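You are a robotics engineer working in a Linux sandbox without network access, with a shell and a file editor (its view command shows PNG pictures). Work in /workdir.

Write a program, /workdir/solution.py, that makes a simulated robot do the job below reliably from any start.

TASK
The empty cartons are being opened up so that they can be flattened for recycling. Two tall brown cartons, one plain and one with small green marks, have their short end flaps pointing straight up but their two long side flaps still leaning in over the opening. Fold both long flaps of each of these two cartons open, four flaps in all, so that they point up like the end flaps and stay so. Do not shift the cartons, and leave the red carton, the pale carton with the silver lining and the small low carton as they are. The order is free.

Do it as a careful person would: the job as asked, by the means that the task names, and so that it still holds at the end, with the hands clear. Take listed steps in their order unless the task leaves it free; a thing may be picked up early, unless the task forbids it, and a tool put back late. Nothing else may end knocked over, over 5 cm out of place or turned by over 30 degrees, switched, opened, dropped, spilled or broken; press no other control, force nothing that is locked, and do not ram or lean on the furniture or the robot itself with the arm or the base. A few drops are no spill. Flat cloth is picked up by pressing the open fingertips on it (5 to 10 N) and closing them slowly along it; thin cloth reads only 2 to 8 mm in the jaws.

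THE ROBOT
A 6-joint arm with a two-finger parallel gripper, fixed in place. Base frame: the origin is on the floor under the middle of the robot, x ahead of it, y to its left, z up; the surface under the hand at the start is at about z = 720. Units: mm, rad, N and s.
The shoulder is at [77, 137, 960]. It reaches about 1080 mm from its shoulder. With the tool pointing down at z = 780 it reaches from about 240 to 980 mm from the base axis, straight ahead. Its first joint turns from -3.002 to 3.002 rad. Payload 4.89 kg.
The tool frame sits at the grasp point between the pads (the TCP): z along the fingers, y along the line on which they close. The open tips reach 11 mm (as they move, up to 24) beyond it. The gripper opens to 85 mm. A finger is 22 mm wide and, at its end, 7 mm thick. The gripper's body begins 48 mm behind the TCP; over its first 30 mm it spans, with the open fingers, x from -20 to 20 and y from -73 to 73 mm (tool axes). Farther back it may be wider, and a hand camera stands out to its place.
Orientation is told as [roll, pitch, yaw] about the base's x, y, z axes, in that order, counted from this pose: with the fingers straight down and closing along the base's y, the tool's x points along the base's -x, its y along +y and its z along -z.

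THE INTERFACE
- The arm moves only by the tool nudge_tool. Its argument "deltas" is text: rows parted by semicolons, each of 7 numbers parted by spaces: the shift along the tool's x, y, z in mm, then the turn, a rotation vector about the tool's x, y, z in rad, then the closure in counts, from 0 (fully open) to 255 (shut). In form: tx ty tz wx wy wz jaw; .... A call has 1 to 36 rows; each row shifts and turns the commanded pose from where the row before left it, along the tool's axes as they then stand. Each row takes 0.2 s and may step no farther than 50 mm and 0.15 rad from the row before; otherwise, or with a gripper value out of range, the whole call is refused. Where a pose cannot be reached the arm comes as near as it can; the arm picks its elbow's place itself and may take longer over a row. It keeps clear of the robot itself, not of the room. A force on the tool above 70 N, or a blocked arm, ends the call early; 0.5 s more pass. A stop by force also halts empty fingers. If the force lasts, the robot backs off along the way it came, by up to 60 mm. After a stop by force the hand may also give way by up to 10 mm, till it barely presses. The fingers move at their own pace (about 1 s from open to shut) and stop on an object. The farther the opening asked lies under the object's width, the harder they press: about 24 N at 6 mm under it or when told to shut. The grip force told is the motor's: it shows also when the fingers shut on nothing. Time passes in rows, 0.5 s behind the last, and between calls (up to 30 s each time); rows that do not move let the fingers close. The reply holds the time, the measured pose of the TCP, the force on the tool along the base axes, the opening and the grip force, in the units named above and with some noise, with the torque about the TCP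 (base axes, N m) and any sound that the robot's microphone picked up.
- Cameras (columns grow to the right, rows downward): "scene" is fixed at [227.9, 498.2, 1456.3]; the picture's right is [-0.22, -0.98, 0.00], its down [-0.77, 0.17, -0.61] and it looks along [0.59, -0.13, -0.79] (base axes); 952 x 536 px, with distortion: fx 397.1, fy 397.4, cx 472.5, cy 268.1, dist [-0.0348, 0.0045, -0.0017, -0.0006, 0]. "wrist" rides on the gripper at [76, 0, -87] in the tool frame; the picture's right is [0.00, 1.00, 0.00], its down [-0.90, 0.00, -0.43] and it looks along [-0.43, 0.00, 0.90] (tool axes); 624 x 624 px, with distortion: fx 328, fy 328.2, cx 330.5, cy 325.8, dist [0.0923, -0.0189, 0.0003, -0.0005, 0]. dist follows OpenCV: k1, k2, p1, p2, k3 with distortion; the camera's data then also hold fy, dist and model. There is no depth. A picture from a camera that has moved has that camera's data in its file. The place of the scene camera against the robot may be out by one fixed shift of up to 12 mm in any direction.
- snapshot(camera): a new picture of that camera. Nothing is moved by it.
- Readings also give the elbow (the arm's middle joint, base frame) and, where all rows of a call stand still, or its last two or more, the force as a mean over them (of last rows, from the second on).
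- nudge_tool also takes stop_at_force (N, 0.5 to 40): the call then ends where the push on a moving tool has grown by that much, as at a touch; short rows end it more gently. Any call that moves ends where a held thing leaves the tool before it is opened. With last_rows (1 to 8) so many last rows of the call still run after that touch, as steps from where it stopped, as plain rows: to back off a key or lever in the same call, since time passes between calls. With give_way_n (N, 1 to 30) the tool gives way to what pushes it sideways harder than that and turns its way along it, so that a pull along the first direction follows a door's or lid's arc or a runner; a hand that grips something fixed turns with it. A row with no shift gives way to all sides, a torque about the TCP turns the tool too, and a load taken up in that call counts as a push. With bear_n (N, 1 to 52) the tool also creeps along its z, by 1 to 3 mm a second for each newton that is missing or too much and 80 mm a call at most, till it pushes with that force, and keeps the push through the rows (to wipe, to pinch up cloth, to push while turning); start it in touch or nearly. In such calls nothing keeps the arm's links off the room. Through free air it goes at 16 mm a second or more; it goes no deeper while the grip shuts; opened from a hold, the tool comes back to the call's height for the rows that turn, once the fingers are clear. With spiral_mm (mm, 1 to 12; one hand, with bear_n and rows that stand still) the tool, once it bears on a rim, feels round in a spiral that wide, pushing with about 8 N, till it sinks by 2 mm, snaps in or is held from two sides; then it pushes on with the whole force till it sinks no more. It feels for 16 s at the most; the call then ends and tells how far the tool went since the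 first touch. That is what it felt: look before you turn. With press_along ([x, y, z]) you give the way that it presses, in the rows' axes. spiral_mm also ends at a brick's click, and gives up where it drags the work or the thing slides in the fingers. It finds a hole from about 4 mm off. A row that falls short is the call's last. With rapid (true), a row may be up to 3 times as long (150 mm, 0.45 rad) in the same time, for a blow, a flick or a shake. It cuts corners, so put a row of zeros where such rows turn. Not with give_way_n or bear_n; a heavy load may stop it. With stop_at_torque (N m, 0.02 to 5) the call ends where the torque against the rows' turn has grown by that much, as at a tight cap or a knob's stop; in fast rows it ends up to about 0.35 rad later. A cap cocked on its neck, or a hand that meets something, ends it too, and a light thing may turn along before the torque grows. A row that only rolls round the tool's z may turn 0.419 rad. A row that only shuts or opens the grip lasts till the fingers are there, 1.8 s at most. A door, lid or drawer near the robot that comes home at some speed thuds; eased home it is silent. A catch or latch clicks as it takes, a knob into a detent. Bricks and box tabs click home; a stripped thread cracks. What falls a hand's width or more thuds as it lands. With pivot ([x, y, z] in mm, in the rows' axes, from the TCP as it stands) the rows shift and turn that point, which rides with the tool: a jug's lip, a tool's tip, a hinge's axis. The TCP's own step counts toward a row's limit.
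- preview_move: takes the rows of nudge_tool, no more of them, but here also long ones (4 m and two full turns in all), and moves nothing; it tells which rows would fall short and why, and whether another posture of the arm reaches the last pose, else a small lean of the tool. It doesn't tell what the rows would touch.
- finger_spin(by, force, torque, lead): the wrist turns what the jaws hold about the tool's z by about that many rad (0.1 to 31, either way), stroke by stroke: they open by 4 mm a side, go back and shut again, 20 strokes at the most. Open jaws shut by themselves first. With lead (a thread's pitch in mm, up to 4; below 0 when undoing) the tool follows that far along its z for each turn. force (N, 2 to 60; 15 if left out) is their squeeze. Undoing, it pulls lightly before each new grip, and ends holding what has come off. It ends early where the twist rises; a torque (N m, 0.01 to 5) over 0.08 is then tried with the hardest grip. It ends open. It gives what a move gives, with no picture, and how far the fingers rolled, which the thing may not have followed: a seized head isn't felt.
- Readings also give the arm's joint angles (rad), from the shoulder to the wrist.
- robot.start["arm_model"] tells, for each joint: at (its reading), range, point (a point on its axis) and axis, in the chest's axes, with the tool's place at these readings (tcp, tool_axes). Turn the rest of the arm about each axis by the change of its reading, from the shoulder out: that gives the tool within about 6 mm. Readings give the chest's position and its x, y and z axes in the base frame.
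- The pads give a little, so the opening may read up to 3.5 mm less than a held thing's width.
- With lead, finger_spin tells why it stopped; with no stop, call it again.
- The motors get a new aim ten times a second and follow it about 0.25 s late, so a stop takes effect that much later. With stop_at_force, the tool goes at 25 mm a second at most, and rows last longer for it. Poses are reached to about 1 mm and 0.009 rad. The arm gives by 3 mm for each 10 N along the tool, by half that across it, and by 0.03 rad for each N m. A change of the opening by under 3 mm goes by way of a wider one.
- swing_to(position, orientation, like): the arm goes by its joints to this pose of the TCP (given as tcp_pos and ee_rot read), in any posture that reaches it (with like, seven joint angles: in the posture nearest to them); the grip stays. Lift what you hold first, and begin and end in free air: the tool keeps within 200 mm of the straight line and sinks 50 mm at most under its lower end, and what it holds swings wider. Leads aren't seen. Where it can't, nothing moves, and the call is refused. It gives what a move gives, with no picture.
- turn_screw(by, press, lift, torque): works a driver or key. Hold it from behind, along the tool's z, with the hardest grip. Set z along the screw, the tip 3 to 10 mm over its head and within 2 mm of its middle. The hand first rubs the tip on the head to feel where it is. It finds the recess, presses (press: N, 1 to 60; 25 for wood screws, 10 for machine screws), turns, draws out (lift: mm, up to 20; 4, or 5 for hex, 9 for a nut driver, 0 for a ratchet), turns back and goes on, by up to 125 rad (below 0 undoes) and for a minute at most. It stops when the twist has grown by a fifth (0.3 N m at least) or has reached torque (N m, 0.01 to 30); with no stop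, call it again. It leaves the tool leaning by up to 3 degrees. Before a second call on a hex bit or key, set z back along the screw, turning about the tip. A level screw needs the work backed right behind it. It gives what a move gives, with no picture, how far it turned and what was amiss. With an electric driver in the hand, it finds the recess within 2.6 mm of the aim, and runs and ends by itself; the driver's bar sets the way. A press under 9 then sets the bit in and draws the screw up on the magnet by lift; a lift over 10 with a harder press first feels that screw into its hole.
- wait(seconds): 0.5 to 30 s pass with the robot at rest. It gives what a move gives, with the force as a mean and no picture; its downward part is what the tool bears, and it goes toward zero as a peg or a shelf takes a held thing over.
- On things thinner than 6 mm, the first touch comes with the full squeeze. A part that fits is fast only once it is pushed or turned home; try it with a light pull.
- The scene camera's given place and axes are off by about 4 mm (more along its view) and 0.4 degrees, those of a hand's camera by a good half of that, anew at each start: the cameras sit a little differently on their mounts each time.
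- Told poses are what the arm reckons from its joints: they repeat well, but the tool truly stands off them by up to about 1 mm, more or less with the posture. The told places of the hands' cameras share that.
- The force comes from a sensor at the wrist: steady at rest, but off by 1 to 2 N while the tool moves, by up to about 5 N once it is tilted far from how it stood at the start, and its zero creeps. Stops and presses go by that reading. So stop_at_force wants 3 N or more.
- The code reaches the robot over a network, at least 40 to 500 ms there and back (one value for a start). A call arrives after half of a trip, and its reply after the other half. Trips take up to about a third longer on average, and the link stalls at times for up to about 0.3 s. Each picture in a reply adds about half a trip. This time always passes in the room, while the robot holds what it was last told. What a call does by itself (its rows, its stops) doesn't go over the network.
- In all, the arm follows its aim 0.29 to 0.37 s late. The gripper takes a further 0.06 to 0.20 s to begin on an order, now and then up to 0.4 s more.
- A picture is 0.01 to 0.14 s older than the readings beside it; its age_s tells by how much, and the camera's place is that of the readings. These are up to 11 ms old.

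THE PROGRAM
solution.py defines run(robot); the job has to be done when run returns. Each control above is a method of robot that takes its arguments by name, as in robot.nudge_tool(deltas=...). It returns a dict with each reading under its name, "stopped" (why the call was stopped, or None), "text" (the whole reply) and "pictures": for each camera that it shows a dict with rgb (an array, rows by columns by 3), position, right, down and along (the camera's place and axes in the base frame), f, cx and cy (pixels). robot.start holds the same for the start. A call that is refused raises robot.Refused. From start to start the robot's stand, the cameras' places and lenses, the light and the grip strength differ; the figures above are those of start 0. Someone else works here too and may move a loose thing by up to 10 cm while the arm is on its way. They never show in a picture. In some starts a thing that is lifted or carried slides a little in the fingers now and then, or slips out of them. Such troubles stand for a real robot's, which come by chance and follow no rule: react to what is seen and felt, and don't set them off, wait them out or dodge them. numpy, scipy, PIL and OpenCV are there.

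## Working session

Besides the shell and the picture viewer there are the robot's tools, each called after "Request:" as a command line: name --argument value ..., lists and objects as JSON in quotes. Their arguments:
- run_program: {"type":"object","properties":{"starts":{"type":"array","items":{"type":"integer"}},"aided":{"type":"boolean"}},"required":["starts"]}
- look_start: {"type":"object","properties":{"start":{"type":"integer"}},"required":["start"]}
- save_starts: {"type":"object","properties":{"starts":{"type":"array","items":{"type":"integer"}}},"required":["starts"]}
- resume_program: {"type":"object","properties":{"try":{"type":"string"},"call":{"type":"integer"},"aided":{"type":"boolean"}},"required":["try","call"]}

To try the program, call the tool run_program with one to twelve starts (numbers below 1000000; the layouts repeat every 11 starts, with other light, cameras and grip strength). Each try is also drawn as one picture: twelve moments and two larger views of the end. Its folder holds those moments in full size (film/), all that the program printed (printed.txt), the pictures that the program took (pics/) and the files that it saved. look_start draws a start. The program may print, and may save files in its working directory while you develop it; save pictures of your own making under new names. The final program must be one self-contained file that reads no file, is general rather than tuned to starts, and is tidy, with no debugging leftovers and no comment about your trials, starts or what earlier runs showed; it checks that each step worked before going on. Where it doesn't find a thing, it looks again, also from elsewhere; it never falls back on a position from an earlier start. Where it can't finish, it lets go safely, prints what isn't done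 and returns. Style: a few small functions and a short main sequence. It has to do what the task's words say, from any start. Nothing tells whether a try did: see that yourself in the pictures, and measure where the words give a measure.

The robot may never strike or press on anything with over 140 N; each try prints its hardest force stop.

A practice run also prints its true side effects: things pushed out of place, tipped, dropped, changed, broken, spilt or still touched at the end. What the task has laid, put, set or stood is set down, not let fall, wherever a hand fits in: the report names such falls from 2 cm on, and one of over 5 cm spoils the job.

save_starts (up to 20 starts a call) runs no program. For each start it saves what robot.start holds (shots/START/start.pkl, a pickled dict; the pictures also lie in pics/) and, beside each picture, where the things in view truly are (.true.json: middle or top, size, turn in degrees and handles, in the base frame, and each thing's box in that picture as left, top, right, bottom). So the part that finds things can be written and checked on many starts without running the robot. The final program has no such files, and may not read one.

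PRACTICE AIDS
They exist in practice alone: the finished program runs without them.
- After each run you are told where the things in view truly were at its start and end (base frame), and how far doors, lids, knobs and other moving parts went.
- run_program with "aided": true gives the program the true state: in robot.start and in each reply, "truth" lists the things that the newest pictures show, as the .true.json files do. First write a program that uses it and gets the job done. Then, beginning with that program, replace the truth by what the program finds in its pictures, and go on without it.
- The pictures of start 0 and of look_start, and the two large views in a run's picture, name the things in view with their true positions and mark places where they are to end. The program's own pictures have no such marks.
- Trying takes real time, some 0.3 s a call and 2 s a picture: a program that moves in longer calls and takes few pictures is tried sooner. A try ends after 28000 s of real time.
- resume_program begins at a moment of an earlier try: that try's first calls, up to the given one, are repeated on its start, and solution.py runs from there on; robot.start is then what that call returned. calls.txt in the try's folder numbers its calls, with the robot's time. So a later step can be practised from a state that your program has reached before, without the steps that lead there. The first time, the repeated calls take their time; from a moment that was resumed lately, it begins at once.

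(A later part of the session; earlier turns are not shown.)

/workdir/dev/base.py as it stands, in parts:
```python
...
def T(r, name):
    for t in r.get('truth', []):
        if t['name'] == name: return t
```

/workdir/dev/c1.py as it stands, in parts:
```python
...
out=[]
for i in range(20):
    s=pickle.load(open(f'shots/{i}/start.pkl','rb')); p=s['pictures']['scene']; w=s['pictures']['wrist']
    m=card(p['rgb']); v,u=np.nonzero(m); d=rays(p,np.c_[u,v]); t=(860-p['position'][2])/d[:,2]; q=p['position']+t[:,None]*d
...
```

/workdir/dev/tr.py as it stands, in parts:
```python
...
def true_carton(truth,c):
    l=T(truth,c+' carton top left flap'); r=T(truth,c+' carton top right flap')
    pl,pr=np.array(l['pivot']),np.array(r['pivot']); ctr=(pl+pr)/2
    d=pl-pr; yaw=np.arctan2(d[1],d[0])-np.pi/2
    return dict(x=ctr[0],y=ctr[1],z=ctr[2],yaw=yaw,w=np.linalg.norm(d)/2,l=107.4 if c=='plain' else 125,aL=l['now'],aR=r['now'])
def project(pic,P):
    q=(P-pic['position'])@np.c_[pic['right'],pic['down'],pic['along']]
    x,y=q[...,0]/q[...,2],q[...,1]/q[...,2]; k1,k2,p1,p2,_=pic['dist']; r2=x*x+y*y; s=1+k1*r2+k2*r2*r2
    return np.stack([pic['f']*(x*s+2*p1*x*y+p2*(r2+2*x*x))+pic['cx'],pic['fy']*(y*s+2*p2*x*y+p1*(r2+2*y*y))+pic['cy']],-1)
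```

View /workdir/pics/m.png

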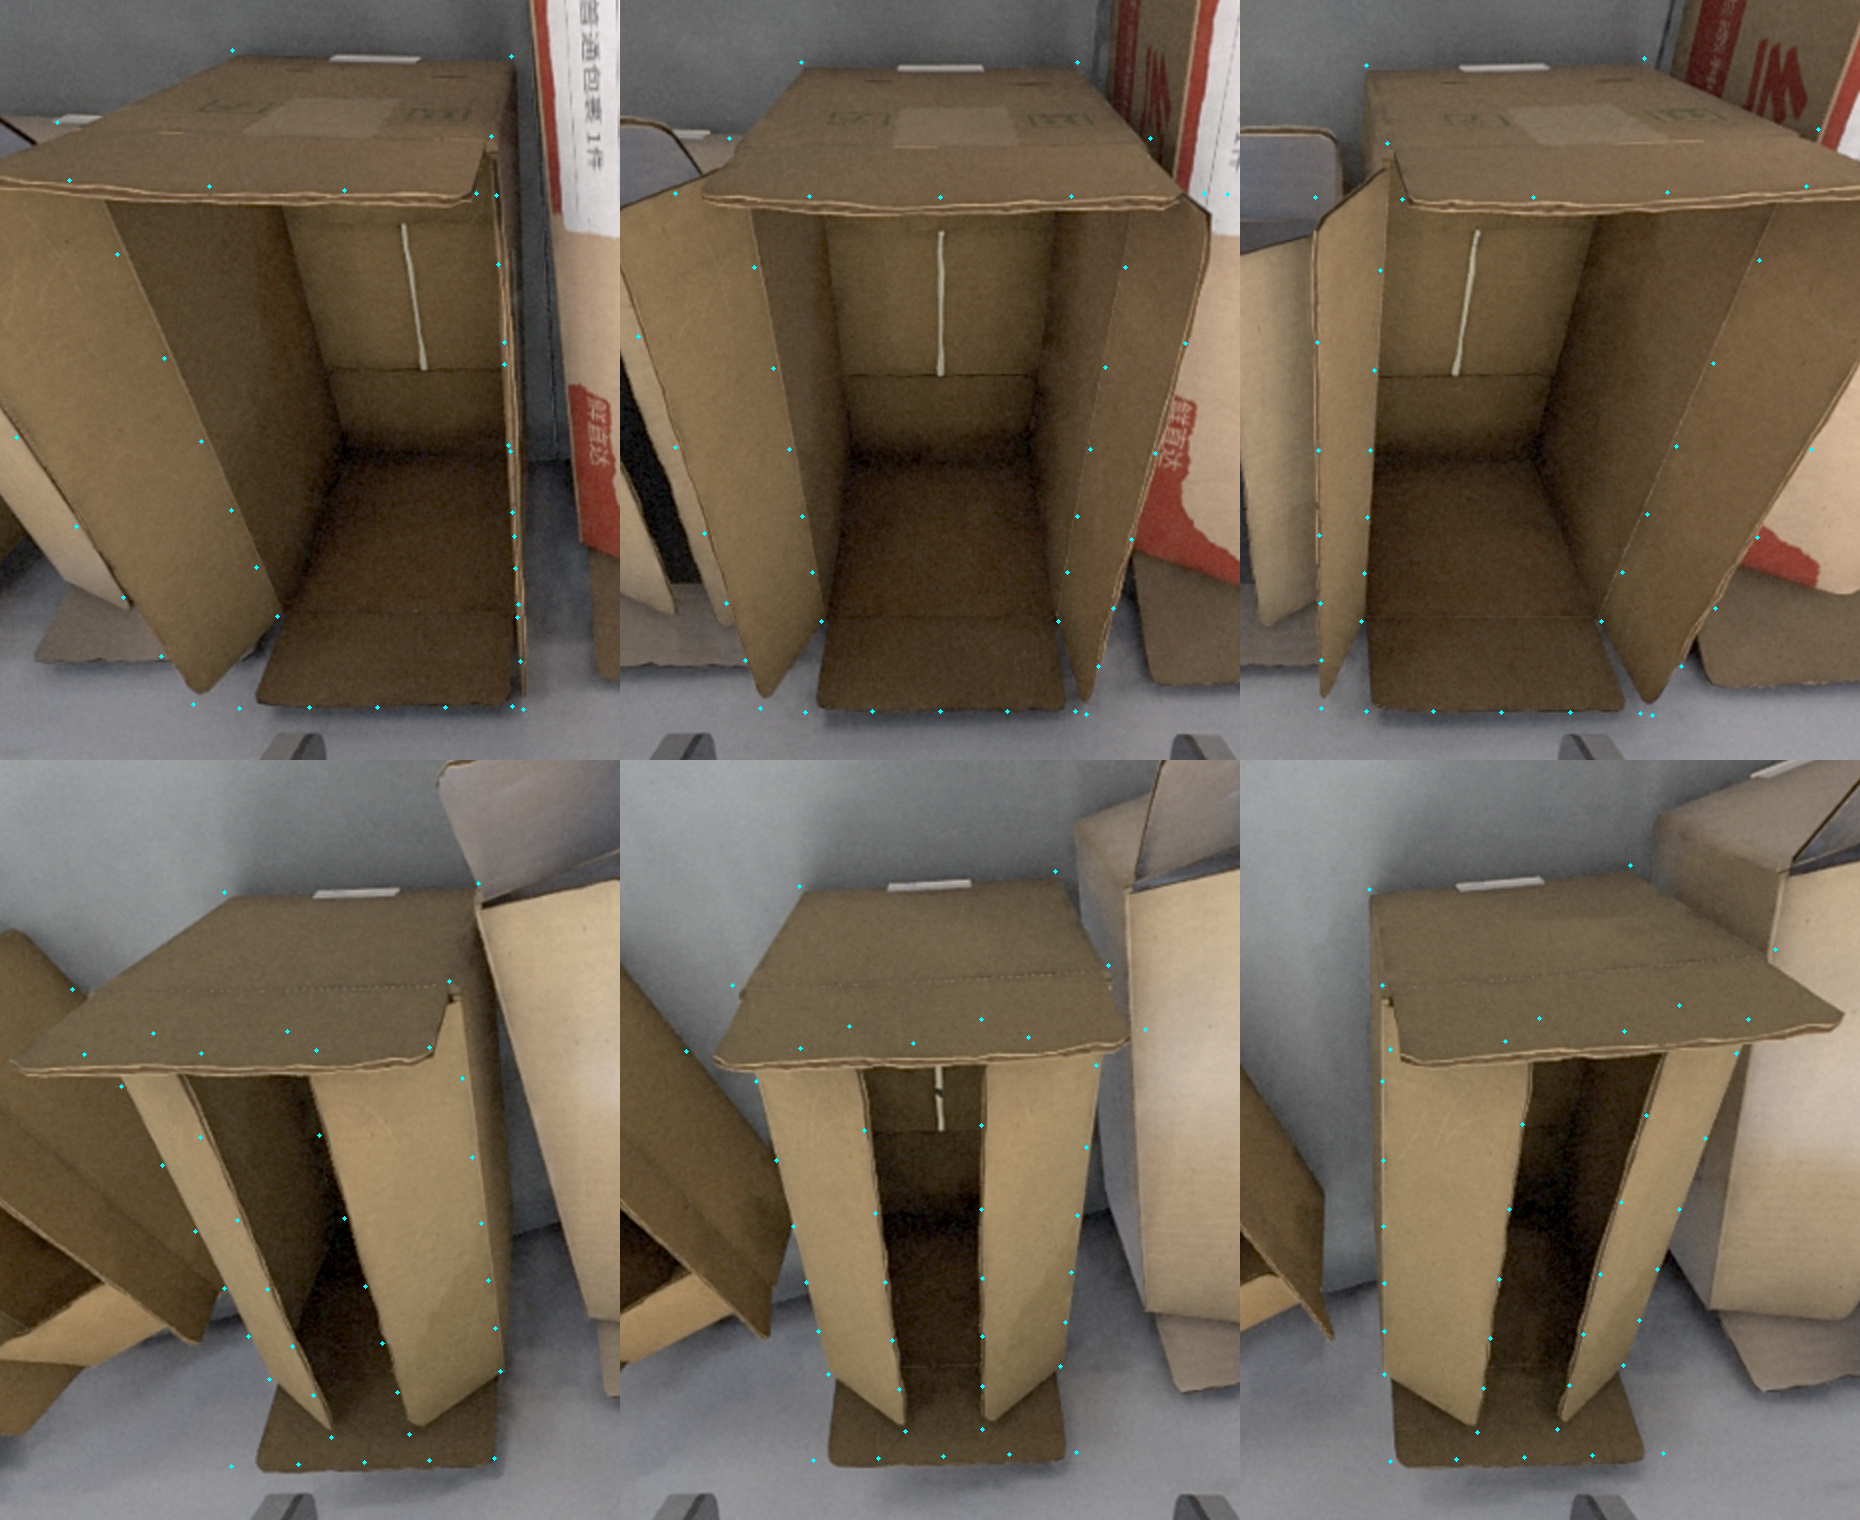

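```bash
cd /workdir; cat > dev/per.py <<'EOF'
import cv2
import numpy as np

UP = np.array([0.0, 0.0, 1.0])
TABLE_Z = 720.0

# A carton is a vector: middle of its opening, heading of its long sides, half
# width, half length, and how far each top flap leans in from upright (rad).
X, Y, Z, YAW, HALF_W, HALF_L, LEFT, RIGHT, FRONT, BACK = range(10)


def lens(pic):
    matrix = np.array([[pic['f'], 0, pic['cx']], [0, pic.get('fy', pic['f']), pic['cy']], [0, 0, 1]])
    return matrix, np.array(pic.get('dist', np.zeros(5)), float)


def brown_mask(rgb):
    """Pixels with the colour of brown card, after taking out the colour cast."""
    log = np.log(cv2.GaussianBlur(rgb.astype(np.float32), (0, 0), 1.2) + 4)
    warm, red = log[..., 0] - log[..., 2], log[..., 0] - log[..., 1]
    grey = (np.abs(warm) < 0.35) & (rgb.min(2) > 35) & (rgb.max(2) < 250)
    warm, red = warm - np.median(warm[grey]), red - np.median(red[grey])
    return (warm > 0.55) & (red > 0.1 * warm) & (red < 0.55 * warm)


class View:
    """An undistorted picture with the maps that the carton search reads."""

    def __init__(self, pic):
        matrix, dist = lens(pic)
        rgb = cv2.undistort(np.ascontiguousarray(pic['rgb']), matrix, dist)
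        self.rgb = rgb
        self.eye = np.array(pic['position'], float)
        self.matrix = matrix @ np.array([pic['right'], pic['down'], pic['along']])
        smooth = cv2.GaussianBlur(rgb.astype(np.float32), (0, 0), 1.0)
        light = np.log(smooth.mean(2) + 8)
        self.surface = np.dstack([light, brown_mask(rgb), np.ones_like(light)])
        root = np.sqrt(smooth + 8)
        slope = cv2.Sobel(root, -1, 1, 0) + 1j * cv2.Sobel(root, -1, 0, 1)
        energy = (np.abs(slope) ** 2).sum(2)
        field = (slope ** 2).sum(2) / (energy + 12 * np.median(energy))
        field = np.dstack([field.real, field.imag]).astype(np.float32)
        self.edges = {blur: cv2.GaussianBlur(field, (0, 0), blur) for blur in (5, 3, 1.5)}

    def pixels(self, points):
        q = (points - self.eye) @ self.matrix.T
        return (q[..., :2] / np.maximum(q[..., 2:], 1)).astype(np.float32)


def sample(image, pixels):
    return cv2.remap(image, pixels, None, cv2.INTER_LINEAR)


def heading(yaw):
    """Level unit vectors along a heading and to its left."""
    c, s, o = np.cos(yaw), np.sin(yaw), 0 * yaw
    return np.stack([c, s, o], -1), np.stack([-s, c, o], -1)


def slot_guesses(views, middle, cell=5.0):
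    """Dark slots between two lit brown strips, high over the table, as rough cartons."""
    span = np.arange(-600, 600, cell)
    gx, gy = np.meshgrid(middle[0] + span, middle[1] + span)
    kx, ky = np.meshgrid(*[np.arange(-130, 131, cell)] * 2)
    best, where = np.zeros(gx.shape), np.zeros(gx.shape + (2,))
    for z in TABLE_Z + np.arange(210, 291, 20):
        plane = np.dstack([gx, gy, np.full_like(gx, z)])
        total = sum(sample(v.surface, v.pixels(plane)) for v in views)
        plan = total[..., :2] / np.maximum(total[..., 2:], 1e-3)
        for yaw in np.arctan2(middle[1], middle[0]) + np.radians(np.arange(-90, 90, 5)):
            u, v = kx * np.cos(yaw) + ky * np.sin(yaw), ky * np.cos(yaw) - kx * np.sin(yaw)
            strips = [(np.abs(u) < 105) & (np.abs(v - at) < half) for at, half in ((36, 10), (0, 18), (-36, 10))]
            left, slot, right = (cv2.filter2D(plan, -1, np.float32(s / s.sum())) for s in strips)
            sides = np.minimum(left, right)
            score = (sides[..., 0] - slot[..., 0]) * sides[..., 1]
            where[score > best] = z, yaw
            best = np.maximum(best, score)
    guesses = []
    while best.max() > 0.2 and len(guesses) < 5:
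        at = np.unravel_index(best.argmax(), best.shape)
        z, yaw = where[at]
        guesses.append((np.array([gx[at], gy[at], z - 52, yaw, 75, 115, 0.8, 0.8, 0, 0]), best.max()))
        best[np.hypot(gx - gx[at], gy - gy[at]) < 110] = 0
    return guesses


def outline(cartons):
    """End points of the flaps' edges, for many cartons at once: (carton, edge, end, xyz)."""
    c = cartons.T[..., None]
    along, left = heading(cartons[:, YAW])
    w, l, flap = c[HALF_W], c[HALF_L], c[HALF_W] - 1.5

    def on_side(side, u, out):
        lean = c[LEFT] if side > 0 else c[RIGHT]
        return (cartons[:, :3] + u * l * along + side * (w - out * flap * np.sin(lean)) * left
                + out * flap * np.cos(lean) * UP)

    def on_end(end, v, out):
        lean = c[BACK] if end > 0 else c[FRONT]
        return (cartons[:, :3] + v * (w - 6) * left + end * (l - out * flap * np.sin(lean)) * along
                + out * flap * np.cos(lean) * UP)

    edges = []
    for a, b in (((-0.6, 1), (0.9, 1)), ((-0.4, 0), (0.9, 0)), ((0.95, 0.1), (0.95, 0.85))):
        edges += [(on_side(s, *a), on_side(s, *b)) for s in (1, -1)]
    for a, b in (((-0.9, 1), (0.9, 1)), ((1, 0.2), (1, 0.9)), ((-1, 0.2), (-1, 0.9))):
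        edges += [(on_end(e, *a), on_end(e, *b)) for e in (-1, 1)]
    return np.array(edges).transpose(2, 0, 1, 3)


EDGE_WEIGHTS = np.array([3, 3, 2, 2, 1, 1, 1.5, 1.5, 0.5, 0.5, 0.5, 0.5]) / 17


def support(views, cartons, blur=1.5):
    """How well each edge of each carton lies on a picture edge of the same direction (0 to 1)."""
    ends, total = outline(np.atleast_2d(cartons)), 0
    steps = np.linspace(0, 1, 12, dtype=np.float32)[:, None]
    for view in views:
        px = view.pixels(ends)
        run = px[:, :, 1] - px[:, :, 0]
        points = px[:, :, :1] + steps * run[:, :, None]
        seen = sample(view.edges[blur], points.reshape(len(ends), -1, 2)).reshape(points.shape).mean(2)
        twice = 2 * np.arctan2(run[..., 1], run[..., 0])
        total = total - seen[..., 0] * np.cos(twice) - seen[..., 1] * np.sin(twice)
    return total / len(views)


def fit(views, carton, spread, blurs=(5, 3, 1.5)):
    """Move a carton's outline onto the picture edges by a cross-entropy search."""
    rng, cov = np.random.default_rng(0), np.diag(np.square(spread))
    floor = cov * 0.02 ** 2
    for blur in np.repeat(blurs, 8):
        tries = rng.multivariate_normal(carton, cov + floor, 600)
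        elite = tries[np.argsort(support(views, tries, blur) @ EDGE_WEIGHTS)[-60:]]
        cov = 0.4 * cov + 0.6 * (elite - carton).T @ (elite - carton) / len(elite)
        carton = elite.mean(0)
    return carton

SPREAD = np.array([10, 10, 10, 0.04, 5, 12, 0.08, 0.08, 0.08, 0.08])
EOF
cat > dev/t1.py <<'EOF'
import sys, glob, time
from per import *; import tr, pickle
np.set_printoptions(precision=2, suppress=True, linewidth=200)
def err(c, truth):
    ms={k:tr.true_carton(truth,k) for k in ('plain','green-marked')}
    k=min(ms,key=lambda k:np.hypot(ms[k]['x']-c[X],ms[k]['y']-c[Y])); m=ms[k]
    al,le=heading(m['yaw']); d=c[:3]-[m['x'],m['y'],m['z']]
    return f"{k[:5]} du {d@al:5.1f} dv {d@le:5.1f} dz {d[2]:5.1f} dyaw {np.degrees(c[YAW]-m['yaw']):4.1f} dw {c[HALF_W]-m['w']:4.1f} dl {c[HALF_L]-m['l']:5.1f} ang {np.degrees(c[LEFT:]).round()}"
if __name__=='__main__':
  for f in sorted(glob.glob(sys.argv[1]+'/log.pkl')):
    log=pickle.load(open(f,'rb')); print(f)
    for tag in ('survey','green-marked before','plain before'):
        es=[e for e in log if e['tag']==tag]; t0=time.time(); views=[View(e['pic']) for e in es]
        mid=views[len(views)//2].eye+250*np.array([.75,.66,0])
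        gs=slot_guesses(views,mid); t1=time.time()
        for g,s in gs:
            c=fit(views,g,SPREAD); sup=support(views,c)[0]
            print(tag[:6],f'{s:.2f}',err(c,es[0]['truth']),f'{sup@EDGE_WEIGHTS:.2f}',sup[:4])
    print('time',t1-t0,time.time()-t1)
EOF
python3 dev/t1.py 'runs/004*'
```

```text
runs/004_start1/log.pkl
survey 1.46 green du  -0.3 dv  -3.6 dz  -3.6 dyaw  0.5 dw  2.3 dl  -0.4 ang [ 45.  46.  -2. -10.] 0.51 [0.53 0.65 0.5  0.69]
survey 1.23 plain du   1.0 dv  -2.9 dz  -3.2 dyaw  0.3 dw  2.0 dl  -0.6 ang [46. 46. -1. -6.] 0.74 [0.86 0.89 0.75 0.77]
survey 0.54 plain du   0.9 dv  -2.9 dz  -3.1 dyaw  0.3 dw  2.0 dl  -0.7 ang [47. 46. -1. -6.] 0.74 [0.86 0.89 0.75 0.77]
survey 0.47 green du   0.1 dv  -3.5 dz  -3.7 dyaw  0.5 dw  2.4 dl  -0.7 ang [45. 46. -3. -9.] 0.51 [0.53 0.65 0.49 0.69]
survey 0.41 green du   8.9 dv  -3.2 dz  -3.8 dyaw  0.4 dw  2.6 dl  -9.7 ang [46. 46. 36. -9.] 0.48 [0.53 0.67 0.49 0.69]
green- 1.59 green du   6.2 dv  -2.6 dz  -1.7 dyaw  0.3 dw  1.9 dl  -7.4 ang [ 45.  45. -10.  -6.] 0.75 [0.86 0.9  0.83 0.77]
green- 0.71 plain du  85.8 dv -32.0 dz -50.6 dyaw -0.3 dw 11.6 dl -35.5 ang [ 50.  44.  15. -11.] 0.26 [0.27 0.29 0.24 0.29]
green- 0.57 green du   0.7 dv  -2.5 dz  -1.9 dyaw  0.2 dw  2.3 dl  -1.4 ang [45. 45. 65. -6.] 0.69 [0.86 0.9  0.83 0.76]
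green- 0.51 green du  -1.2 dv  -2.5 dz  -2.3 dyaw  0.2 dw  2.4 dl   0.6 ang [45. 45.  1. -6.] 0.75 [0.87 0.91 0.83 0.76]
green- 0.34 plain du -28.8 dv 132.7 dz -68.1 dyaw 12.6 dw -28.1 dl  -8.8 ang [ 30.  26. -15. -17.] 0.46 [0.66 0.8  0.34 0.46]
plain  1.46 plain du   0.8 dv  -2.2 dz  -3.7 dyaw  0.2 dw  2.7 dl   1.5 ang [47. 45.  2. -3.] 0.77 [0.87 0.91 0.77 0.81]
plain  0.59 plain du   1.1 dv  -2.3 dz  -3.8 dyaw  0.2 dw  2.7 dl   1.4 ang [46. 46.  2. -3.] 0.77 [0.87 0.91 0.77 0.81]
plain  0.34 plain du 106.9 dv -244.5 dz -32.0 dyaw -53.7 dw -36.8 dl  65.8 ang [ 21.  57. -14. -42.] 0.28 [ 0.47  0.34  0.39 -0.08]
plain  0.30 plain du  62.3 dv   6.8 dz -56.6 dyaw  0.2 dw  6.3 dl -10.3 ang [ 52.  67.  23. -15.] 0.38 [0.32 0.59 0.36 0.59]
plain  0.29 plain du -10.4 dv -136.3 dz  23.4 dyaw 88.9 dw  4.5 dl   9.4 ang [33. 50. -0.  3.] 0.19 [0.09 0.17 0.14 0.14]
time 2.465200662612915 1.7369451522827148
runs/004_start2/log.pkl
survey 1.35 green du  -4.1 dv   0.1 dz  -1.4 dyaw -0.2 dw  2.3 dl  -2.9 ang [ 46.  45.  -5. -11.] 0.63 [0.67 0.78 0.62 0.77]
survey 1.26 plain du  -4.8 dv  -2.1 dz  -4.0 dyaw  0.1 dw  1.9 dl  -0.1 ang [47. 46.  0. -5.] 0.66 [0.79 0.74 0.71 0.64]
survey 0.66 green du  -4.1 dv   0.1 dz  -1.5 dyaw -0.2 dw  2.2 dl  -2.8 ang [ 46.  45.  -5. -11.] 0.63 [0.67 0.78 0.62 0.77]
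survey 0.61 plain du  -4.5 dv  -2.0 dz  -4.0 dyaw  0.2 dw  1.9 dl  -0.5 ang [47. 46. -0. -6.] 0.66 [0.79 0.74 0.71 0.64]
survey 0.49 green du -104.9 dv 197.1 dz -26.9 dyaw  6.1 dw 19.3 dl -23.0 ang [ 29.  50. -41. -28.] 0.33 [0.35 0.56 0.3  0.56]
green- 1.63 green du  -5.9 dv  -0.7 dz  -1.1 dyaw -0.2 dw  2.3 dl   0.9 ang [46. 45. -0. -7.] 0.72 [0.81 0.88 0.78 0.8 ]
green- 0.83 plain du  45.3 dv  -2.9 dz  -3.3 dyaw  0.2 dw  1.0 dl -59.2 ang [ 51.  45.  -9. -17.] 0.26 [0.33 0.3  0.42 0.26]
green- 0.58 green du -74.1 dv  -0.3 dz  -0.2 dyaw -0.3 dw  2.0 dl -67.5 ang [ 46.  45.  -0. -11.] 0.63 [0.94 0.94 0.89 0.85]
green- 0.49 green du  -0.4 dv  -0.6 dz  -0.9 dyaw -0.2 dw  1.7 dl  -4.9 ang [46. 45. -8.  2.] 0.72 [0.8  0.88 0.78 0.82]
green- 0.44 green du   2.6 dv -165.8 dz -42.6 dyaw -0.0 dw -4.8 dl   0.0 ang [ 51.  62. -15. -10.] 0.63 [0.8  0.84 0.54 0.78]
plain  1.48 plain du  -4.6 dv  -0.6 dz  -1.8 dyaw  0.2 dw  2.1 dl   1.3 ang [47. 45.  1. -3.] 0.74 [0.81 0.89 0.78 0.83]
plain  0.60 green du   3.8 dv -99.8 dz -13.5 dyaw -0.2 dw -6.8 dl -20.2 ang [105.  97.  -6.  -3.] 0.28 [0.45 0.36 0.27 0.6 ]
plain  0.47 plain du  -5.4 dv  -0.6 dz  -1.8 dyaw  0.1 dw  2.1 dl   1.4 ang [47. 45.  2. -4.] 0.74 [0.82 0.9  0.79 0.83]
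plain  0.35 plain du  -5.2 dv  -0.7 dz  -1.7 dyaw  0.2 dw  2.2 dl   1.1 ang [47. 45.  2. -4.] 0.74 [0.82 0.9  0.78 0.83]
plain  0.35 plain du -23.8 dv -195.0 dz -12.0 dyaw -61.8 dw -5.0 dl -109.7 ang [ 11.  31.  32. -15.] 0.36 [0.62 0.31 0.91 0.28]
time 2.247048854827881 1.6768467426300049
runs/004_start3/log.pkl
survey 1.34 green du   5.8 dv   1.1 dz  -6.5 dyaw  0.1 dw  2.9 dl  -2.3 ang [ 46.  45.  -5. -12.] 0.66 [0.73 0.82 0.67 0.71]
survey 1.31 plain du   5.4 dv   1.4 dz  -7.0 dyaw -0.1 dw  2.2 dl  -0.5 ang [46. 46. -1. -4.] 0.63 [0.78 0.69 0.69 0.6 ]
survey 0.59 green du   5.8 dv   1.1 dz  -6.4 dyaw  0.1 dw  2.9 dl  -2.3 ang [ 46.  45.  -5. -12.] 0.66 [0.73 0.82 0.67 0.71]
survey 0.53 plain du   0.3 dv   1.3 dz  -6.6 dyaw -0.1 dw  2.0 dl   4.9 ang [ 46.  46. -42.  -4.] 0.57 [0.78 0.7  0.7  0.6 ]
survey 0.45 green du  24.9 dv   1.2 dz  -6.5 dyaw  0.2 dw  2.7 dl -22.7 ang [ 46.  45.  78. -13.] 0.62 [0.74 0.84 0.67 0.72]
green- 1.65 green du   9.3 dv   0.6 dz  -5.3 dyaw  0.1 dw  2.4 dl  -4.3 ang [46. 45. -7. -6.] 0.72 [0.86 0.87 0.8  0.69]
green- 0.69 plain du   9.6 dv  -0.3 dz  -7.3 dyaw  0.3 dw  2.1 dl  -2.1 ang [44. 46. -4. -3.] 0.32 [0.39 0.29 0.51 0.26]
green- 0.64 green du  -6.1 dv   0.6 dz  -5.5 dyaw  0.1 dw  2.9 dl  11.2 ang [46. 46. 15. -5.] 0.69 [0.87 0.88 0.79 0.68]
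green- 0.45 plain du -69.8 dv  10.2 dz -39.0 dyaw -23.7 dw  6.8 dl -14.8 ang [ 37.  28. -17.  -5.] 0.22 [0.3  0.28 0.37 0.28]
green- 0.44 green du -33.7 dv   0.6 dz  -4.9 dyaw  0.1 dw  2.1 dl -47.6 ang [ 46.  45.  -8. -13.] 0.60 [0.92 0.91 0.86 0.69]
plain  1.50 plain du   5.2 dv   1.2 dz  -5.9 dyaw -0.1 dw  2.6 dl   1.8 ang [47. 45.  1. -2.] 0.73 [0.84 0.87 0.75 0.76]
plain  0.50 plain du -32.3 dv   1.2 dz  -5.4 dyaw -0.5 dw  2.7 dl -36.4 ang [47. 46.  0. 13.] 0.60 [0.92 0.92 0.81 0.82]
plain  0.39 plain du  12.0 dv   1.0 dz  -5.7 dyaw  0.1 dw  2.3 dl  -5.3 ang [46. 45. 40. -2.] 0.66 [0.83 0.86 0.75 0.77]
plain  0.35 plain du -41.0 dv -183.8 dz  42.6 dyaw -41.8 dw -4.3 dl -106.8 ang [22. 28.  2. -5.] 0.26 [0.46 0.27 0.32 0.5 ]
plain  0.31 green du  27.6 dv -164.5 dz -45.6 dyaw -0.0 dw -5.5 dl -13.1 ang [ 50.  61. -12. -12.] 0.55 [0.56 0.73 0.51 0.77]
time 2.1637203693389893 1.5842828750610352
runs/004_start4/log.pkl
survey 1.22 green du   2.3 dv  -1.0 dz  -2.9 dyaw  0.3 dw  2.6 dl  -2.0 ang [45. 45. -5. -6.] 0.72 [0.84 0.88 0.77 0.79]
survey 1.19 plain du   2.2 dv   0.1 dz  -3.2 dyaw -0.0 dw  1.8 dl   0.6 ang [47. 45.  0. -4.] 0.54 [0.67 0.58 0.66 0.45]
survey 0.66 plain du   2.3 dv   0.1 dz  -3.2 dyaw -0.1 dw  1.8 dl   0.5 ang [47. 45.  0. -4.] 0.54 [0.67 0.58 0.66 0.45]
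survey 0.51 plain du -37.5 dv -164.3 dz -40.9 dyaw -18.5 dw  7.8 dl  15.0 ang [55. 41. -8. 15.] 0.09 [ 0.16  0.03  0.11 -0.01]
survey 0.46 green du   2.3 dv  -0.9 dz  -2.9 dyaw  0.3 dw  2.6 dl  -1.9 ang [46. 45. -5. -7.] 0.72 [0.84 0.88 0.77 0.79]
green- 1.55 green du   8.7 dv  -1.0 dz  -3.1 dyaw  0.2 dw  2.1 dl  -6.0 ang [ 45.  45. -10.   2.] 0.76 [0.86 0.89 0.8  0.78]
green- 0.60 green du  18.4 dv  -0.9 dz  -3.4 dyaw  0.2 dw  2.5 dl -16.1 ang [46. 45. 25.  1.] 0.67 [0.84 0.89 0.78 0.78]
green- 0.56 plain du 135.6 dv -35.6 dz -60.5 dyaw -11.3 dw 20.5 dl -108.2 ang [ 52.  46.  34. -35.] 0.28 [0.51 0.27 0.29 0.3 ]
green- 0.45 green du   1.2 dv  -1.0 dz  -3.6 dyaw  0.2 dw  2.5 dl   1.7 ang [45. 45.  0. -1.] 0.75 [0.86 0.89 0.8  0.78]
green- 0.38 green du  14.1 dv 207.9 dz -28.3 dyaw  6.5 dw 20.0 dl -64.1 ang [ 28.  50.   7. -30.] 0.53 [0.49 0.82 0.35 0.83]
plain  1.45 plain du   1.2 dv  -0.9 dz  -3.5 dyaw  0.2 dw  2.5 dl   2.1 ang [46. 45.  3. -3.] 0.76 [0.86 0.89 0.75 0.8 ]
plain  0.50 plain du -38.5 dv  -1.0 dz  -3.4 dyaw  0.0 dw  2.7 dl -38.7 ang [47. 46.  2.  3.] 0.63 [0.94 0.93 0.81 0.87]
plain  0.36 plain du  10.1 dv  -1.2 dz  -2.9 dyaw  0.2 dw  2.3 dl  -7.7 ang [46. 46. 41. -3.] 0.68 [0.85 0.89 0.76 0.8 ]
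plain  0.31 plain du  64.7 dv -181.5 dz -59.8 dyaw 99.6 dw -8.2 dl -65.5 ang [ 61.  39. -28. -60.] 0.29 [ 0.25  0.54 -0.03  0.61]
time 2.2867496013641357 1.3542895317077637
```

```bash
cd /workdir; cat > solution.py <<'EOF'
"""Fold the long flaps of the two tall brown cartons upright.

The wrist camera finds each carton by the dark slot between its leaning flaps and
measures it by fitting a wire outline to the edges in several pictures. The shut
fingertips dip behind a flap and sweep it along its own arc, past upright by as much
as the card springs back. Each fold is measured afterwards and corrected if need be.
Units are mm and rad, in the base frame.
"""
import cv2
import numpy as np
from scipy.spatial.transform import Rotation

UP = np.array([0.0, 0.0, 1.0])
TABLE_Z = 720.0
OPEN, SHUT = 0, 255
TIP_REACH = 24.0                # shut fingertips beyond the TCP
TIP_HALF = 8.5                  # from the middle of the shut tips to that of a card they touch
DIP = 18.0                      # how far the tips reach under a flap's edge
OVERFOLD = np.radians(23)       # folded card springs back by about this much
UPRIGHT = np.radians(7)         # a flap that leans less than this is done

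# A carton is a vector: the middle of its opening, the heading of its long sides, its
# half width and half length, and how far its two long flaps lean in from upright.
X, Y, Z, YAW, HALF_W, HALF_L, LEFT, RIGHT = range(8)
SIDES = {LEFT: 1, RIGHT: -1}
SHAPE_SPREAD = np.array([10, 10, 10, 0.04, 5, 12, 0.08, 0.08])
POSE_SPREAD = np.array([4, 4, 0, 0.02, 0, 0, 0.05, 0.05])
# Long flaps' tops, hinges and far ends, then the end flaps' tops and sides.
EDGE_WEIGHTS = np.array([3, 3, 2, 2, 1, 1, 1.5, 1.5, 0.5, 0.5, 0.5, 0.5]) / 17


class Trouble(Exception):
    """A step could not be done."""


# ---------------------------------------------------------------- pictures

def brown_mask(rgb):
    """Pixels with the colour of brown card, once the colour cast is taken out."""
    log = np.log(cv2.GaussianBlur(rgb.astype(np.float32), (0, 0), 1.2) + 4)
    warm, red = log[..., 0] - log[..., 2], log[..., 0] - log[..., 1]
    grey = (np.abs(warm) < 0.35) & (rgb.min(2) > 35) & (rgb.max(2) < 250)
    if grey.any():
        warm, red = warm - np.median(warm[grey]), red - np.median(red[grey])
    return (warm > 0.55) & (red > 0.1 * warm) & (red < 0.55 * warm)


def edge_field(smooth):
    """Each pixel's edge strength (0 to 1), as a vector at twice the gradient's angle."""
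    root = np.sqrt(smooth + 8)
    slope = cv2.Sobel(root, -1, 1, 0) + 1j * cv2.Sobel(root, -1, 0, 1)
    energy = (np.abs(slope) ** 2).sum(2)
    field = (slope ** 2).sum(2) / (energy + 12 * np.median(energy) + 1e-3)
    return np.dstack([field.real, field.imag]).astype(np.float32)


class View:
    """An undistorted picture, with its camera and the maps that the searches read."""

    def __init__(self, pic):
        lens = np.array([[pic["f"], 0, pic["cx"]], [0, pic.get("fy", pic["f"]), pic["cy"]], [0, 0, 1]])
        rgb = cv2.undistort(np.ascontiguousarray(pic["rgb"]), lens, np.array(pic.get("dist", [0.0] * 5)))
        smooth = cv2.GaussianBlur(rgb.astype(np.float32), (0, 0), 1.0)
        light, field = np.log(smooth.mean(2) + 8), edge_field(smooth)
        self.eye = np.array(pic["position"], float)
        self.matrix = lens @ np.array([pic["right"], pic["down"], pic["along"]])
        self.surface = np.dstack([light, brown_mask(rgb), np.ones_like(light)])
        self.edges = {blur: cv2.GaussianBlur(field, (0, 0), blur) for blur in (5, 3, 1.5)}

    def pixels(self, points):
        q = (points - self.eye) @ self.matrix.T
        return (q[..., :2] / np.maximum(q[..., 2:], 1)).astype(np.float32)


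def sample(image, pixels):
    return cv2.remap(image, pixels, None, cv2.INTER_LINEAR)


def surface_at(views, points):
    """Log brightness and brown share at a grid of points, over the views that show them."""
    total = sum(sample(view.surface, view.pixels(points)) for view in views)
    return total[..., :2] / np.maximum(total[..., 2:], 1e-3)


# ---------------------------------------------------------------- the carton's outline

def heading(yaw):
    """Level unit vectors along a heading and to its left."""
    cos, sin = np.cos(yaw), np.sin(yaw)
    return np.stack([cos, sin, 0 * yaw], -1), np.stack([-sin, cos, 0 * yaw], -1)


def flap_length(carton):
    """The flaps of a slotted carton are cut to meet in the middle."""
    return carton[HALF_W] - 1.5


def outline(cartons):
    """End points of the flaps' edges for many cartons at once: (carton, edge, end, xyz)."""
    c = cartons.T[..., None]
    middle, (along, left) = cartons[:, :3], heading(cartons[:, YAW])

    def on_long_flap(flap, u, out):
        skin = 2.0 * np.clip(c[flap] / 0.5, -1, 1)   # a leaning flap shows its upper face
        across = c[HALF_W] + skin - out * flap_length(c) * np.sin(c[flap])
        return (middle + u * c[HALF_L] * along + SIDES[flap] * across * left
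                + out * flap_length(c) * np.cos(c[flap]) * UP)

    def on_end_flap(end, v, out):
        return middle + end * c[HALF_L] * along + v * (c[HALF_W] - 5) * left + out * flap_length(c) * UP

    edges = []
    for a, b in (((-0.6, 1), (0.9, 1)), ((-0.4, 0), (0.9, 0)), ((0.95, 0.1), (0.95, 0.85))):
        edges += [(on_long_flap(flap, *a), on_long_flap(flap, *b)) for flap in SIDES]
    for a, b in (((-0.9, 1), (0.9, 1)), ((1, 0.2), (1, 0.9)), ((-1, 0.2), (-1, 0.9))):
        edges += [(on_end_flap(end, *a), on_end_flap(end, *b)) for end in (-1, 1)]
    return np.array(edges).transpose(2, 0, 1, 3)


def support(views, cartons, blur=1.5):
    """How well each edge of each carton lies on a picture edge of its direction (up to 1)."""
    ends, total = outline(np.atleast_2d(cartons)), 0
    steps = np.linspace(0, 1, 12, dtype=np.float32)[:, None]
    for view in views:
        px = view.pixels(ends)
        span = px[:, :, 1] - px[:, :, 0]
        points = px[:, :, :1] + steps * span[:, :, None]
        seen = sample(view.edges[blur], points.reshape(len(ends), -1, 2)).reshape(points.shape).mean(2)
        twice = 2 * np.arctan2(span[..., 1], span[..., 0])
        total = total - seen[..., 0] * np.cos(twice) - seen[..., 1] * np.sin(twice)
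    return total / len(views)


def ranked(views, cartons, blur):
    """The cartons, best fitting first."""
    return cartons[np.argsort(-support(views, cartons, blur) @ EDGE_WEIGHTS)]


def fit(views, carton, spread, blurs):
    """Move a carton's outline onto the picture edges by a cross-entropy search."""
    rng, cov = np.random.default_rng(0), np.diag(spread ** 2)
    for blur in np.repeat(blurs, 8):
        tries = rng.multivariate_normal(carton, cov + np.diag((0.02 * spread) ** 2), 600)
        best = ranked(views, tries, blur)[:60]
        cov = 0.4 * cov + 0.6 * (best - carton).T @ (best - carton) / len(best)
        carton = best.mean(0)
    return carton


def refind(views, carton):
    """Place and flap angles of a carton of known size, which may have been moved."""
    shifts = np.arange(-120, 121, 6)
    grid = np.array(np.meshgrid(shifts, shifts, np.linspace(-0.4, 0.4, 15))).reshape(3, -1).T
    tries = np.tile(carton, (len(grid), 1))
    tries[:, [X, Y, YAW]] += grid
    carton = ranked(views, tries, 5)[0]
    for flap in SIDES:
        tries = np.tile(carton, (140, 1))
        tries[:, flap] = np.radians(np.arange(-60, 80))
        carton = ranked(views, tries, 3)[0]
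    return fit(views, carton, POSE_SPREAD, (3, 1.5))


def plainly_seen(views, carton):
    edges = support(views, carton)[0]
    return edges @ EDGE_WEIGHTS > 0.35 and edges[:2].min() > 0.3


# ---------------------------------------------------------------- finding the cartons

def brown_middle(views):
    """The middle of the brown card in reach of the arm, or None if none shows."""
    span = np.arange(-1200, 1200, 10.0)
    plane = np.dstack(np.broadcast_arrays(span, span[:, None], TABLE_Z + 140))
    brown = (surface_at(views, plane)[..., 1] > 0.5) & (np.hypot(span, span[:, None]) < 1200)
    return plane[brown].mean(0) if brown.sum() > 100 else None


def slot_guesses(views, middle, cell=5.0):
    """Rough cartons at the dark slots between two lit brown strips, clearest first."""
    span = np.arange(-700, 700, cell)
    x, y = np.meshgrid(middle[0] + span, middle[1] + span)
    offsets = np.dstack(np.meshgrid(*[np.arange(-130, 131, cell)] * 2))
    best, where = np.zeros(x.shape), np.zeros(x.shape + (2,))
    for z in TABLE_Z + np.arange(210, 291, 20):
        plan = surface_at(views, np.dstack([x, y, np.full_like(x, z)]))
        for yaw in np.arctan2(middle[1], middle[0]) + np.radians(np.arange(-90, 90, 5)):
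            u, v = (offsets @ axis[:2] for axis in heading(yaw))
            strips = [(np.abs(u) < 105) & (np.abs(v - at) < half) for at, half in ((36, 10), (0, 18), (-36, 10))]
            left, slot, right = (cv2.filter2D(plan, -1, np.float32(s / s.sum())) for s in strips)
            sides = np.minimum(left, right)
            score = (sides[..., 0] - slot[..., 0]) * sides[..., 1]
            where[score > best] = z, yaw
            best = np.maximum(best, score)
    guesses = []
    while best.max() > 0.35 and len(guesses) < 6:
        at = np.unravel_index(best.argmax(), best.shape)
        z, yaw = where[at]
        guesses.append(np.array([x[at], y[at], z - 52, yaw, 75, 115, np.pi / 4, np.pi / 4]))
        best[np.hypot(x - x[at], y - y[at]) < 130] = 0
    return guesses


def is_wanted(views, carton):
    """Whether this is a tall carton with two brown long flaps that lean in."""
    edges = outline(carton[None])[0]
    midlines = (edges[:2] + edges[2:4]) / 2
    points = midlines[:, :1] + np.linspace(0, 1, 30)[:, None] * (midlines[:, 1:] - midlines[:, :1])
    brown = surface_at(views, points)[..., 1].mean(1).min() > 0.7
    leaning = all(0.35 < carton[flap] < 1.25 for flap in SIDES)
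    return brown and leaning and carton[Z] > TABLE_Z + 172 and plainly_seen(views, carton)


def apart(one, other):
    return np.linalg.norm(one[:2] - other[:2])


def find_cartons(hand):
    """Survey the brown card from an arc of places, and from others if a carton is missing."""
    views, cartons = [View(hand.robot.start["pictures"]["scene"])], []
    for height, turns in ((660, (-0.44, -0.22, 0, 0.22, 0.44)), (600, (0.55, 0.33, 0.11, -0.11, -0.33, -0.55)),
                          (700, (-0.8, -0.5, -0.25, 0, 0.25, 0.5, 0.8))):
        middle = brown_middle(views)
        if middle is None:
            middle = 800 * hand.start_way
        bearing, radius = np.arctan2(middle[1], middle[0]), np.clip(np.hypot(*middle[:2]) - 280, 400, 600)
        views = [hand.look(radius * heading(bearing + turn)[0] + (TABLE_Z + height) * UP, bearing + turn / 2)
                 for turn in turns]
        for guess in slot_guesses(views, middle):
            near = sorted(views, key=lambda view: abs((view.eye - guess[:3]) @ heading(guess[YAW])[1]))[:3]
            carton = fit(near, guess, SHAPE_SPREAD, (5, 3, 1.5))
            if is_wanted(near, carton) and all(apart(carton, other) > 130 for other in cartons):
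                cartons.append(carton)
        if len(cartons) >= 2:
            break
    return cartons[:2]


def measure(hand, carton, size_too=False):
    """Measure a carton from close by; look again if it has moved or is not plainly seen."""
    for attempt in range(4):
        along, left = heading(carton[YAW])
        eye = carton[:3] - 180 * along + (310 + 25 * attempt) * UP
        views = [hand.look(eye + step * (90 - 15 * attempt) * left, carton[YAW]) for step in (1, 0, -1)]
        found = refind(views, carton)
        if size_too:
            found = fit(views, found, SHAPE_SPREAD / 2, (3, 1.5))
        if plainly_seen(views, found):
            if apart(found, carton) < 30:
                return found
            carton = found
    raise Trouble("the carton could not be made out")


# ---------------------------------------------------------------- the hand

def tool_axes(roll, pitch, yaw):
    return Rotation.from_euler("xyz", [roll, pitch, yaw]).as_matrix() @ np.diag([-1.0, 1.0, -1.0])


class Hand:
    """Moves the tool through points in the base frame and takes wrist pictures."""

    def __init__(self, robot):
        self.robot, self.reading = robot, robot.start
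        place, axes = self.pose()
        self.camera = axes.T @ (np.array(robot.start["pictures"]["wrist"]["position"]) - place)
        self.start_way = heading(np.arctan2(place[1], place[0]))[0]

    def pose(self):
        return np.array(self.reading["tcp_pos"], float), tool_axes(*self.reading["ee_rot"])

    def move(self, points, axes, jaw, step=40.0, **guard):
        """Go through the points in rows of at most step mm, turning to axes on the way to the first."""
        (place, now), rows = self.pose(), []
        for point in points:
            turn = Rotation.from_matrix(now.T @ axes).as_rotvec()
            count = int(max(np.linalg.norm(point - place) / step, np.linalg.norm(turn) / 0.12)) + 1
            for _ in range(count):
                rows.append([*(now.T @ (point - place) / count), *(turn / count)])
                now = now @ Rotation.from_rotvec(turn / count).as_matrix()
            place = point
        rows = [" ".join(f"{value:.4f}" for value in row) + f" {jaw}" for row in rows + [[0] * 6] * 2]
        for first in range(0, len(rows), 36):
            self.reading = self.robot.nudge_tool(deltas="; ".join(rows[first:first + 36]), **guard)
            if self.reading["stopped"]:
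                raise Trouble(f"a move was stopped: {self.reading['stopped']}")

    def view(self):
        return View(self.robot.snapshot(camera="wrist")["pictures"]["wrist"])

    def look(self, eye, yaw):
        """A picture from this place, looking ahead and down, clear of the open fingers."""
        axes = tool_axes(0, -0.35, yaw)
        self.move([eye - axes @ self.camera], axes, OPEN)
        return self.view()

    def rise(self, height):
        place, axes = self.pose()
        if place[2] < height:
            self.move([np.array([*place[:2], height])], axes, SHUT, step=15)


# ---------------------------------------------------------------- folding

def tip_place(carton, flap, lean, way, gap=0.0):
    """Where the fingertips are when they push a flap at this lean inward (way 1) or outward (-1)."""
    height = flap_length(carton) * np.cos(lean) - DIP
    overhangs = lean * way < 0   # then its edge rides on the finger, else the tip is on its face
    inward = flap_length(carton) * np.sin(lean) if overhangs else height * np.tan(lean)
    across = carton[HALF_W] - inward + way * (TIP_HALF + gap)
    return carton[:3] + SIDES[flap] * across * heading(carton[YAW])[1] + height * UP


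def sweep_flap(hand, carton, flap, goal):
    """Push a flap to the lean goal and ease off it. False, untouched, if the carton has moved."""
    way, axes = np.sign(goal - carton[flap]), tool_axes(0, -0.17, carton[YAW])

    def tcp(lean, gap=0.0):
        return tip_place(carton, flap, lean, way, gap) - TIP_REACH * axes[:, 2]

    entry = tcp(carton[flap], gap=14)
    above = np.array([*entry[:2], carton[Z] + flap_length(carton) + TIP_REACH + 45])
    hand.move([above], axes, SHUT, step=30)
    if np.linalg.norm(hand.pose()[0] - above) > 6:
        raise Trouble("the carton is out of reach")
    if not in_place([hand.view()], carton):
        hand.rise(above[2] + 60)
        return False
    arc = [tcp(lean) for lean in np.linspace(carton[flap], goal, 20)]
    try:
        hand.move([entry], axes, SHUT, step=10, stop_at_force=6)
        hand.move(arc, axes, SHUT, step=5, stop_at_force=8)
        hand.move(arc[::-2] + [entry], axes, SHUT, step=10)
    finally:
        hand.rise(above[2] + 20)
    return True


def in_place(views, carton):
    """Whether a last picture from above still shows the long flaps where they were measured."""
    shifts = np.arange(-100, 101, 2.0)
    tries = np.tile(carton, (len(shifts), 1))
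    tries[:, :3] += shifts[:, None] * heading(carton[YAW])[1]
    best = ranked(views, tries, 5)[0]
    return apart(best, carton) < 7


def open_carton(hand, carton):
    """Fold the long flaps one at a time, measuring after each, till both stand upright."""
    overfold = {}
    carton = measure(hand, carton, size_too=True)
    for _ in range(8):
        flap = max(SIDES, key=lambda flap: abs(carton[flap]))
        print("leans", np.degrees(carton[LEFT:]).round(1), carton[:6].round(2))
        if abs(carton[flap]) < UPRIGHT:
            break
        way = -np.sign(carton[flap])
        beyond = OVERFOLD
        if (flap, way) in overfold:
            beyond = min(overfold[flap, way] + 0.6 * abs(carton[flap]), 2 * OVERFOLD)
        if sweep_flap(hand, carton, flap, way * beyond):
            overfold[flap, way], carton[flap] = beyond, 0.0
        carton = measure(hand, carton)
    return carton


def run(robot):
    hand = Hand(robot)
    cartons = find_cartons(hand)
    for carton in cartons:
        open_carton(hand, carton)
EOF
cat > dev/t2.py <<'EOF'
import sys, glob, time; sys.path.insert(0,'.')
from solution import *; import tr, pickle
np.set_printoptions(precision=2, suppress=True, linewidth=200)
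def err(c, truth, k):
    m=tr.true_carton(truth,k)
    al,le=heading(m['yaw']); d=c[:3]-[m['x'],m['y'],m['z']]
    return f"{k[:5]} du {d@al:5.1f} dv {d@le:4.1f} dz {d[2]:4.1f} dyaw {np.degrees(c[YAW]-m['yaw']):4.1f} dw {c[HALF_W]-m['w']:4.1f} dl {c[HALF_L]-m['l']:4.1f} da {(np.degrees(c[LEFT:])-[m['aL'],m['aR']]).round(1)}"
rng=np.random.default_rng(1)
for f in sorted(glob.glob(sys.argv[1]+'/log.pkl')):
    log=pickle.load(open(f,'rb'))
    V=lambda tag:([View(e['pic']) for e in log if e['tag']==tag],[e['truth'] for e in log if e['tag']==tag][0])
    views,truth=V('survey'); mid=brown_middle(views); cs=[]
    for g in slot_guesses(views,mid):
        near = sorted(views, key=lambda view: abs((view.eye - g[:3]) @ heading(g[YAW])[1]))[:3]
        c=fit(near,g,SHAPE_SPREAD,(5,3,1.5))
        if is_wanted(near,c): cs.append(c)
    print(f,mid.round(),len(cs))
    for k in ('green-marked','plain'):
        m=tr.true_carton(truth,k); c=min(cs,key=lambda c:np.hypot(c[0]-m['x'],c[1]-m['y']))
        views,t=V(k+' before'); c0=c.copy(); c0[[X,Y,YAW]]+=rng.uniform(-1,1,3)*[70,70,.3]
        c=fit(views,refind(views,c0),SHAPE_SPREAD/2,(3,1.5)); s=support(views,c)[0]
        print(' before',err(c,t,k),f'{s@EDGE_WEIGHTS:.2f}',s[:2])
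        hv,_=V(k+' hover'); sh=lambda d:c+np.r_[d*heading(c[YAW])[1],0,0,0,0,0]
        print(' hover',[bool(in_place(hv,sh(d))) for d in (0,4,-4,12,-12,50,-50)],[round(float(support(hv,sh(d),5)[0]@EDGE_WEIGHTS),2) for d in (0,12,-12,50,-50)])
        views,t=V(k+' after'); c0=c.copy(); c0[LEFT:]=0; t0=time.time(); c=refind(views,c0); s=support(views,c)[0]
        print(' after ',err(c,t,k),f'{s@EDGE_WEIGHTS:.2f}',s[:2],round(time.time()-t0,1))
EOF
python3 dev/t2.py 'runs/004*'
```

```text
runs/004_start1/log.pkl [730. 521. 860.] 3
 before green du  -1.6 dv -2.4 dz -0.6 dyaw  0.1 dw -0.1 dl  0.6 da [1.7 1.4] 0.75 [0.86 0.91]
 hover [True, True, True, False, False, False, False] [0.33, 0.05, 0.03, 0.19, 0.12]
 after  green du  -1.8 dv -2.9 dz -0.6 dyaw  0.2 dw -0.1 dl  0.6 da [-0.  -2.1] 0.60 [0.72 0.6 ] 0.7
 before plain du   3.0 dv -2.3 dz -2.1 dyaw  0.3 dw  0.7 dl  2.3 da [3.1 2.3] 0.75 [0.85 0.89]
 hover [True, True, True, False, False, False, False] [0.38, 0.07, 0.06, 0.12, 0.11]
 after  plain du   3.0 dv -2.3 dz -2.1 dyaw  0.2 dw  0.7 dl  2.3 da [-0.3 -1. ] 0.63 [0.57 0.7 ] 0.7
runs/004_start2/log.pkl [642. 594. 860.] 3
 before green du  -6.9 dv -0.5 dz  0.7 dyaw -0.4 dw -0.2 dl  0.4 da [2.1 1.2] 0.72 [0.82 0.9 ]
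 hover [True, True, True, False, False, False, False] [0.3, 0.03, 0.03, 0.17, 0.12]
 after  green du  -6.8 dv  0.2 dz  0.7 dyaw -0.6 dw -0.2 dl  0.4 da [-1.  -0.4] 0.57 [0.63 0.72] 0.7
 before plain du  -2.9 dv -0.7 dz  0.2 dyaw  0.2 dw  0.2 dl  2.0 da [3.8 2.1] 0.71 [0.79 0.88]
 hover [True, True, True, False, False, False, False] [0.37, 0.1, 0.08, 0.1, 0.13]
 after  plain du  -3.2 dv -0.8 dz  0.2 dyaw -0.1 dw  0.2 dl  2.0 da [-0.2  0.1] 0.60 [0.58 0.71] 0.7
runs/004_start3/log.pkl [617. 556. 860.] 3
 before green du   3.3 dv  0.7 dz -4.2 dyaw -0.0 dw  0.5 dl  0.7 da [1.7 1.6] 0.70 [0.86 0.88]
 hover [True, True, True, False, False, False, False] [0.28, 0.03, 0.02, 0.17, 0.11]
 after  green du   2.8 dv  0.2 dz -4.2 dyaw  0.1 dw  0.5 dl  0.7 da [ 0.2 -1.5] 0.54 [0.66 0.53] 0.7
 before plain du   6.2 dv  1.1 dz -4.0 dyaw  0.0 dw  0.6 dl  2.0 da [3.2 2.1] 0.71 [0.83 0.86]
 hover [True, True, True, False, False, False, False] [0.34, 0.06, 0.04, 0.11, 0.1]
 after  plain du   6.0 dv  1.2 dz -4.0 dyaw -0.2 dw  0.6 dl  2.0 da [2.7 1.1] 0.56 [0.62 0.67] 0.7
runs/004_start4/log.pkl [689. 555. 860.] 3
 before green du   0.6 dv -1.1 dz -2.1 dyaw  0.3 dw  0.4 dl  1.3 da [1.6 1.3] 0.74 [0.86 0.9 ]
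 hover [True, True, True, False, False, False, False] [0.31, 0.05, 0.03, 0.19, 0.12]
 after  green du   0.2 dv -1.2 dz -2.1 dyaw  0.4 dw  0.4 dl  1.3 da [ 1.3 -1.8] 0.60 [0.69 0.56] 0.7
 before plain du   3.6 dv -1.1 dz -1.9 dyaw  0.3 dw  0.6 dl  2.2 da [2.9 2.1] 0.73 [0.83 0.86]
 hover [True, True, True, False, False, False, False] [0.35, 0.06, 0.05, 0.12, 0.11]
 after  plain du   3.3 dv -0.4 dz -1.9 dyaw  0.1 dw  0.6 dl  2.2 da [ 3.5 -1.2] 0.61 [0.64 0.65] 0.7
```

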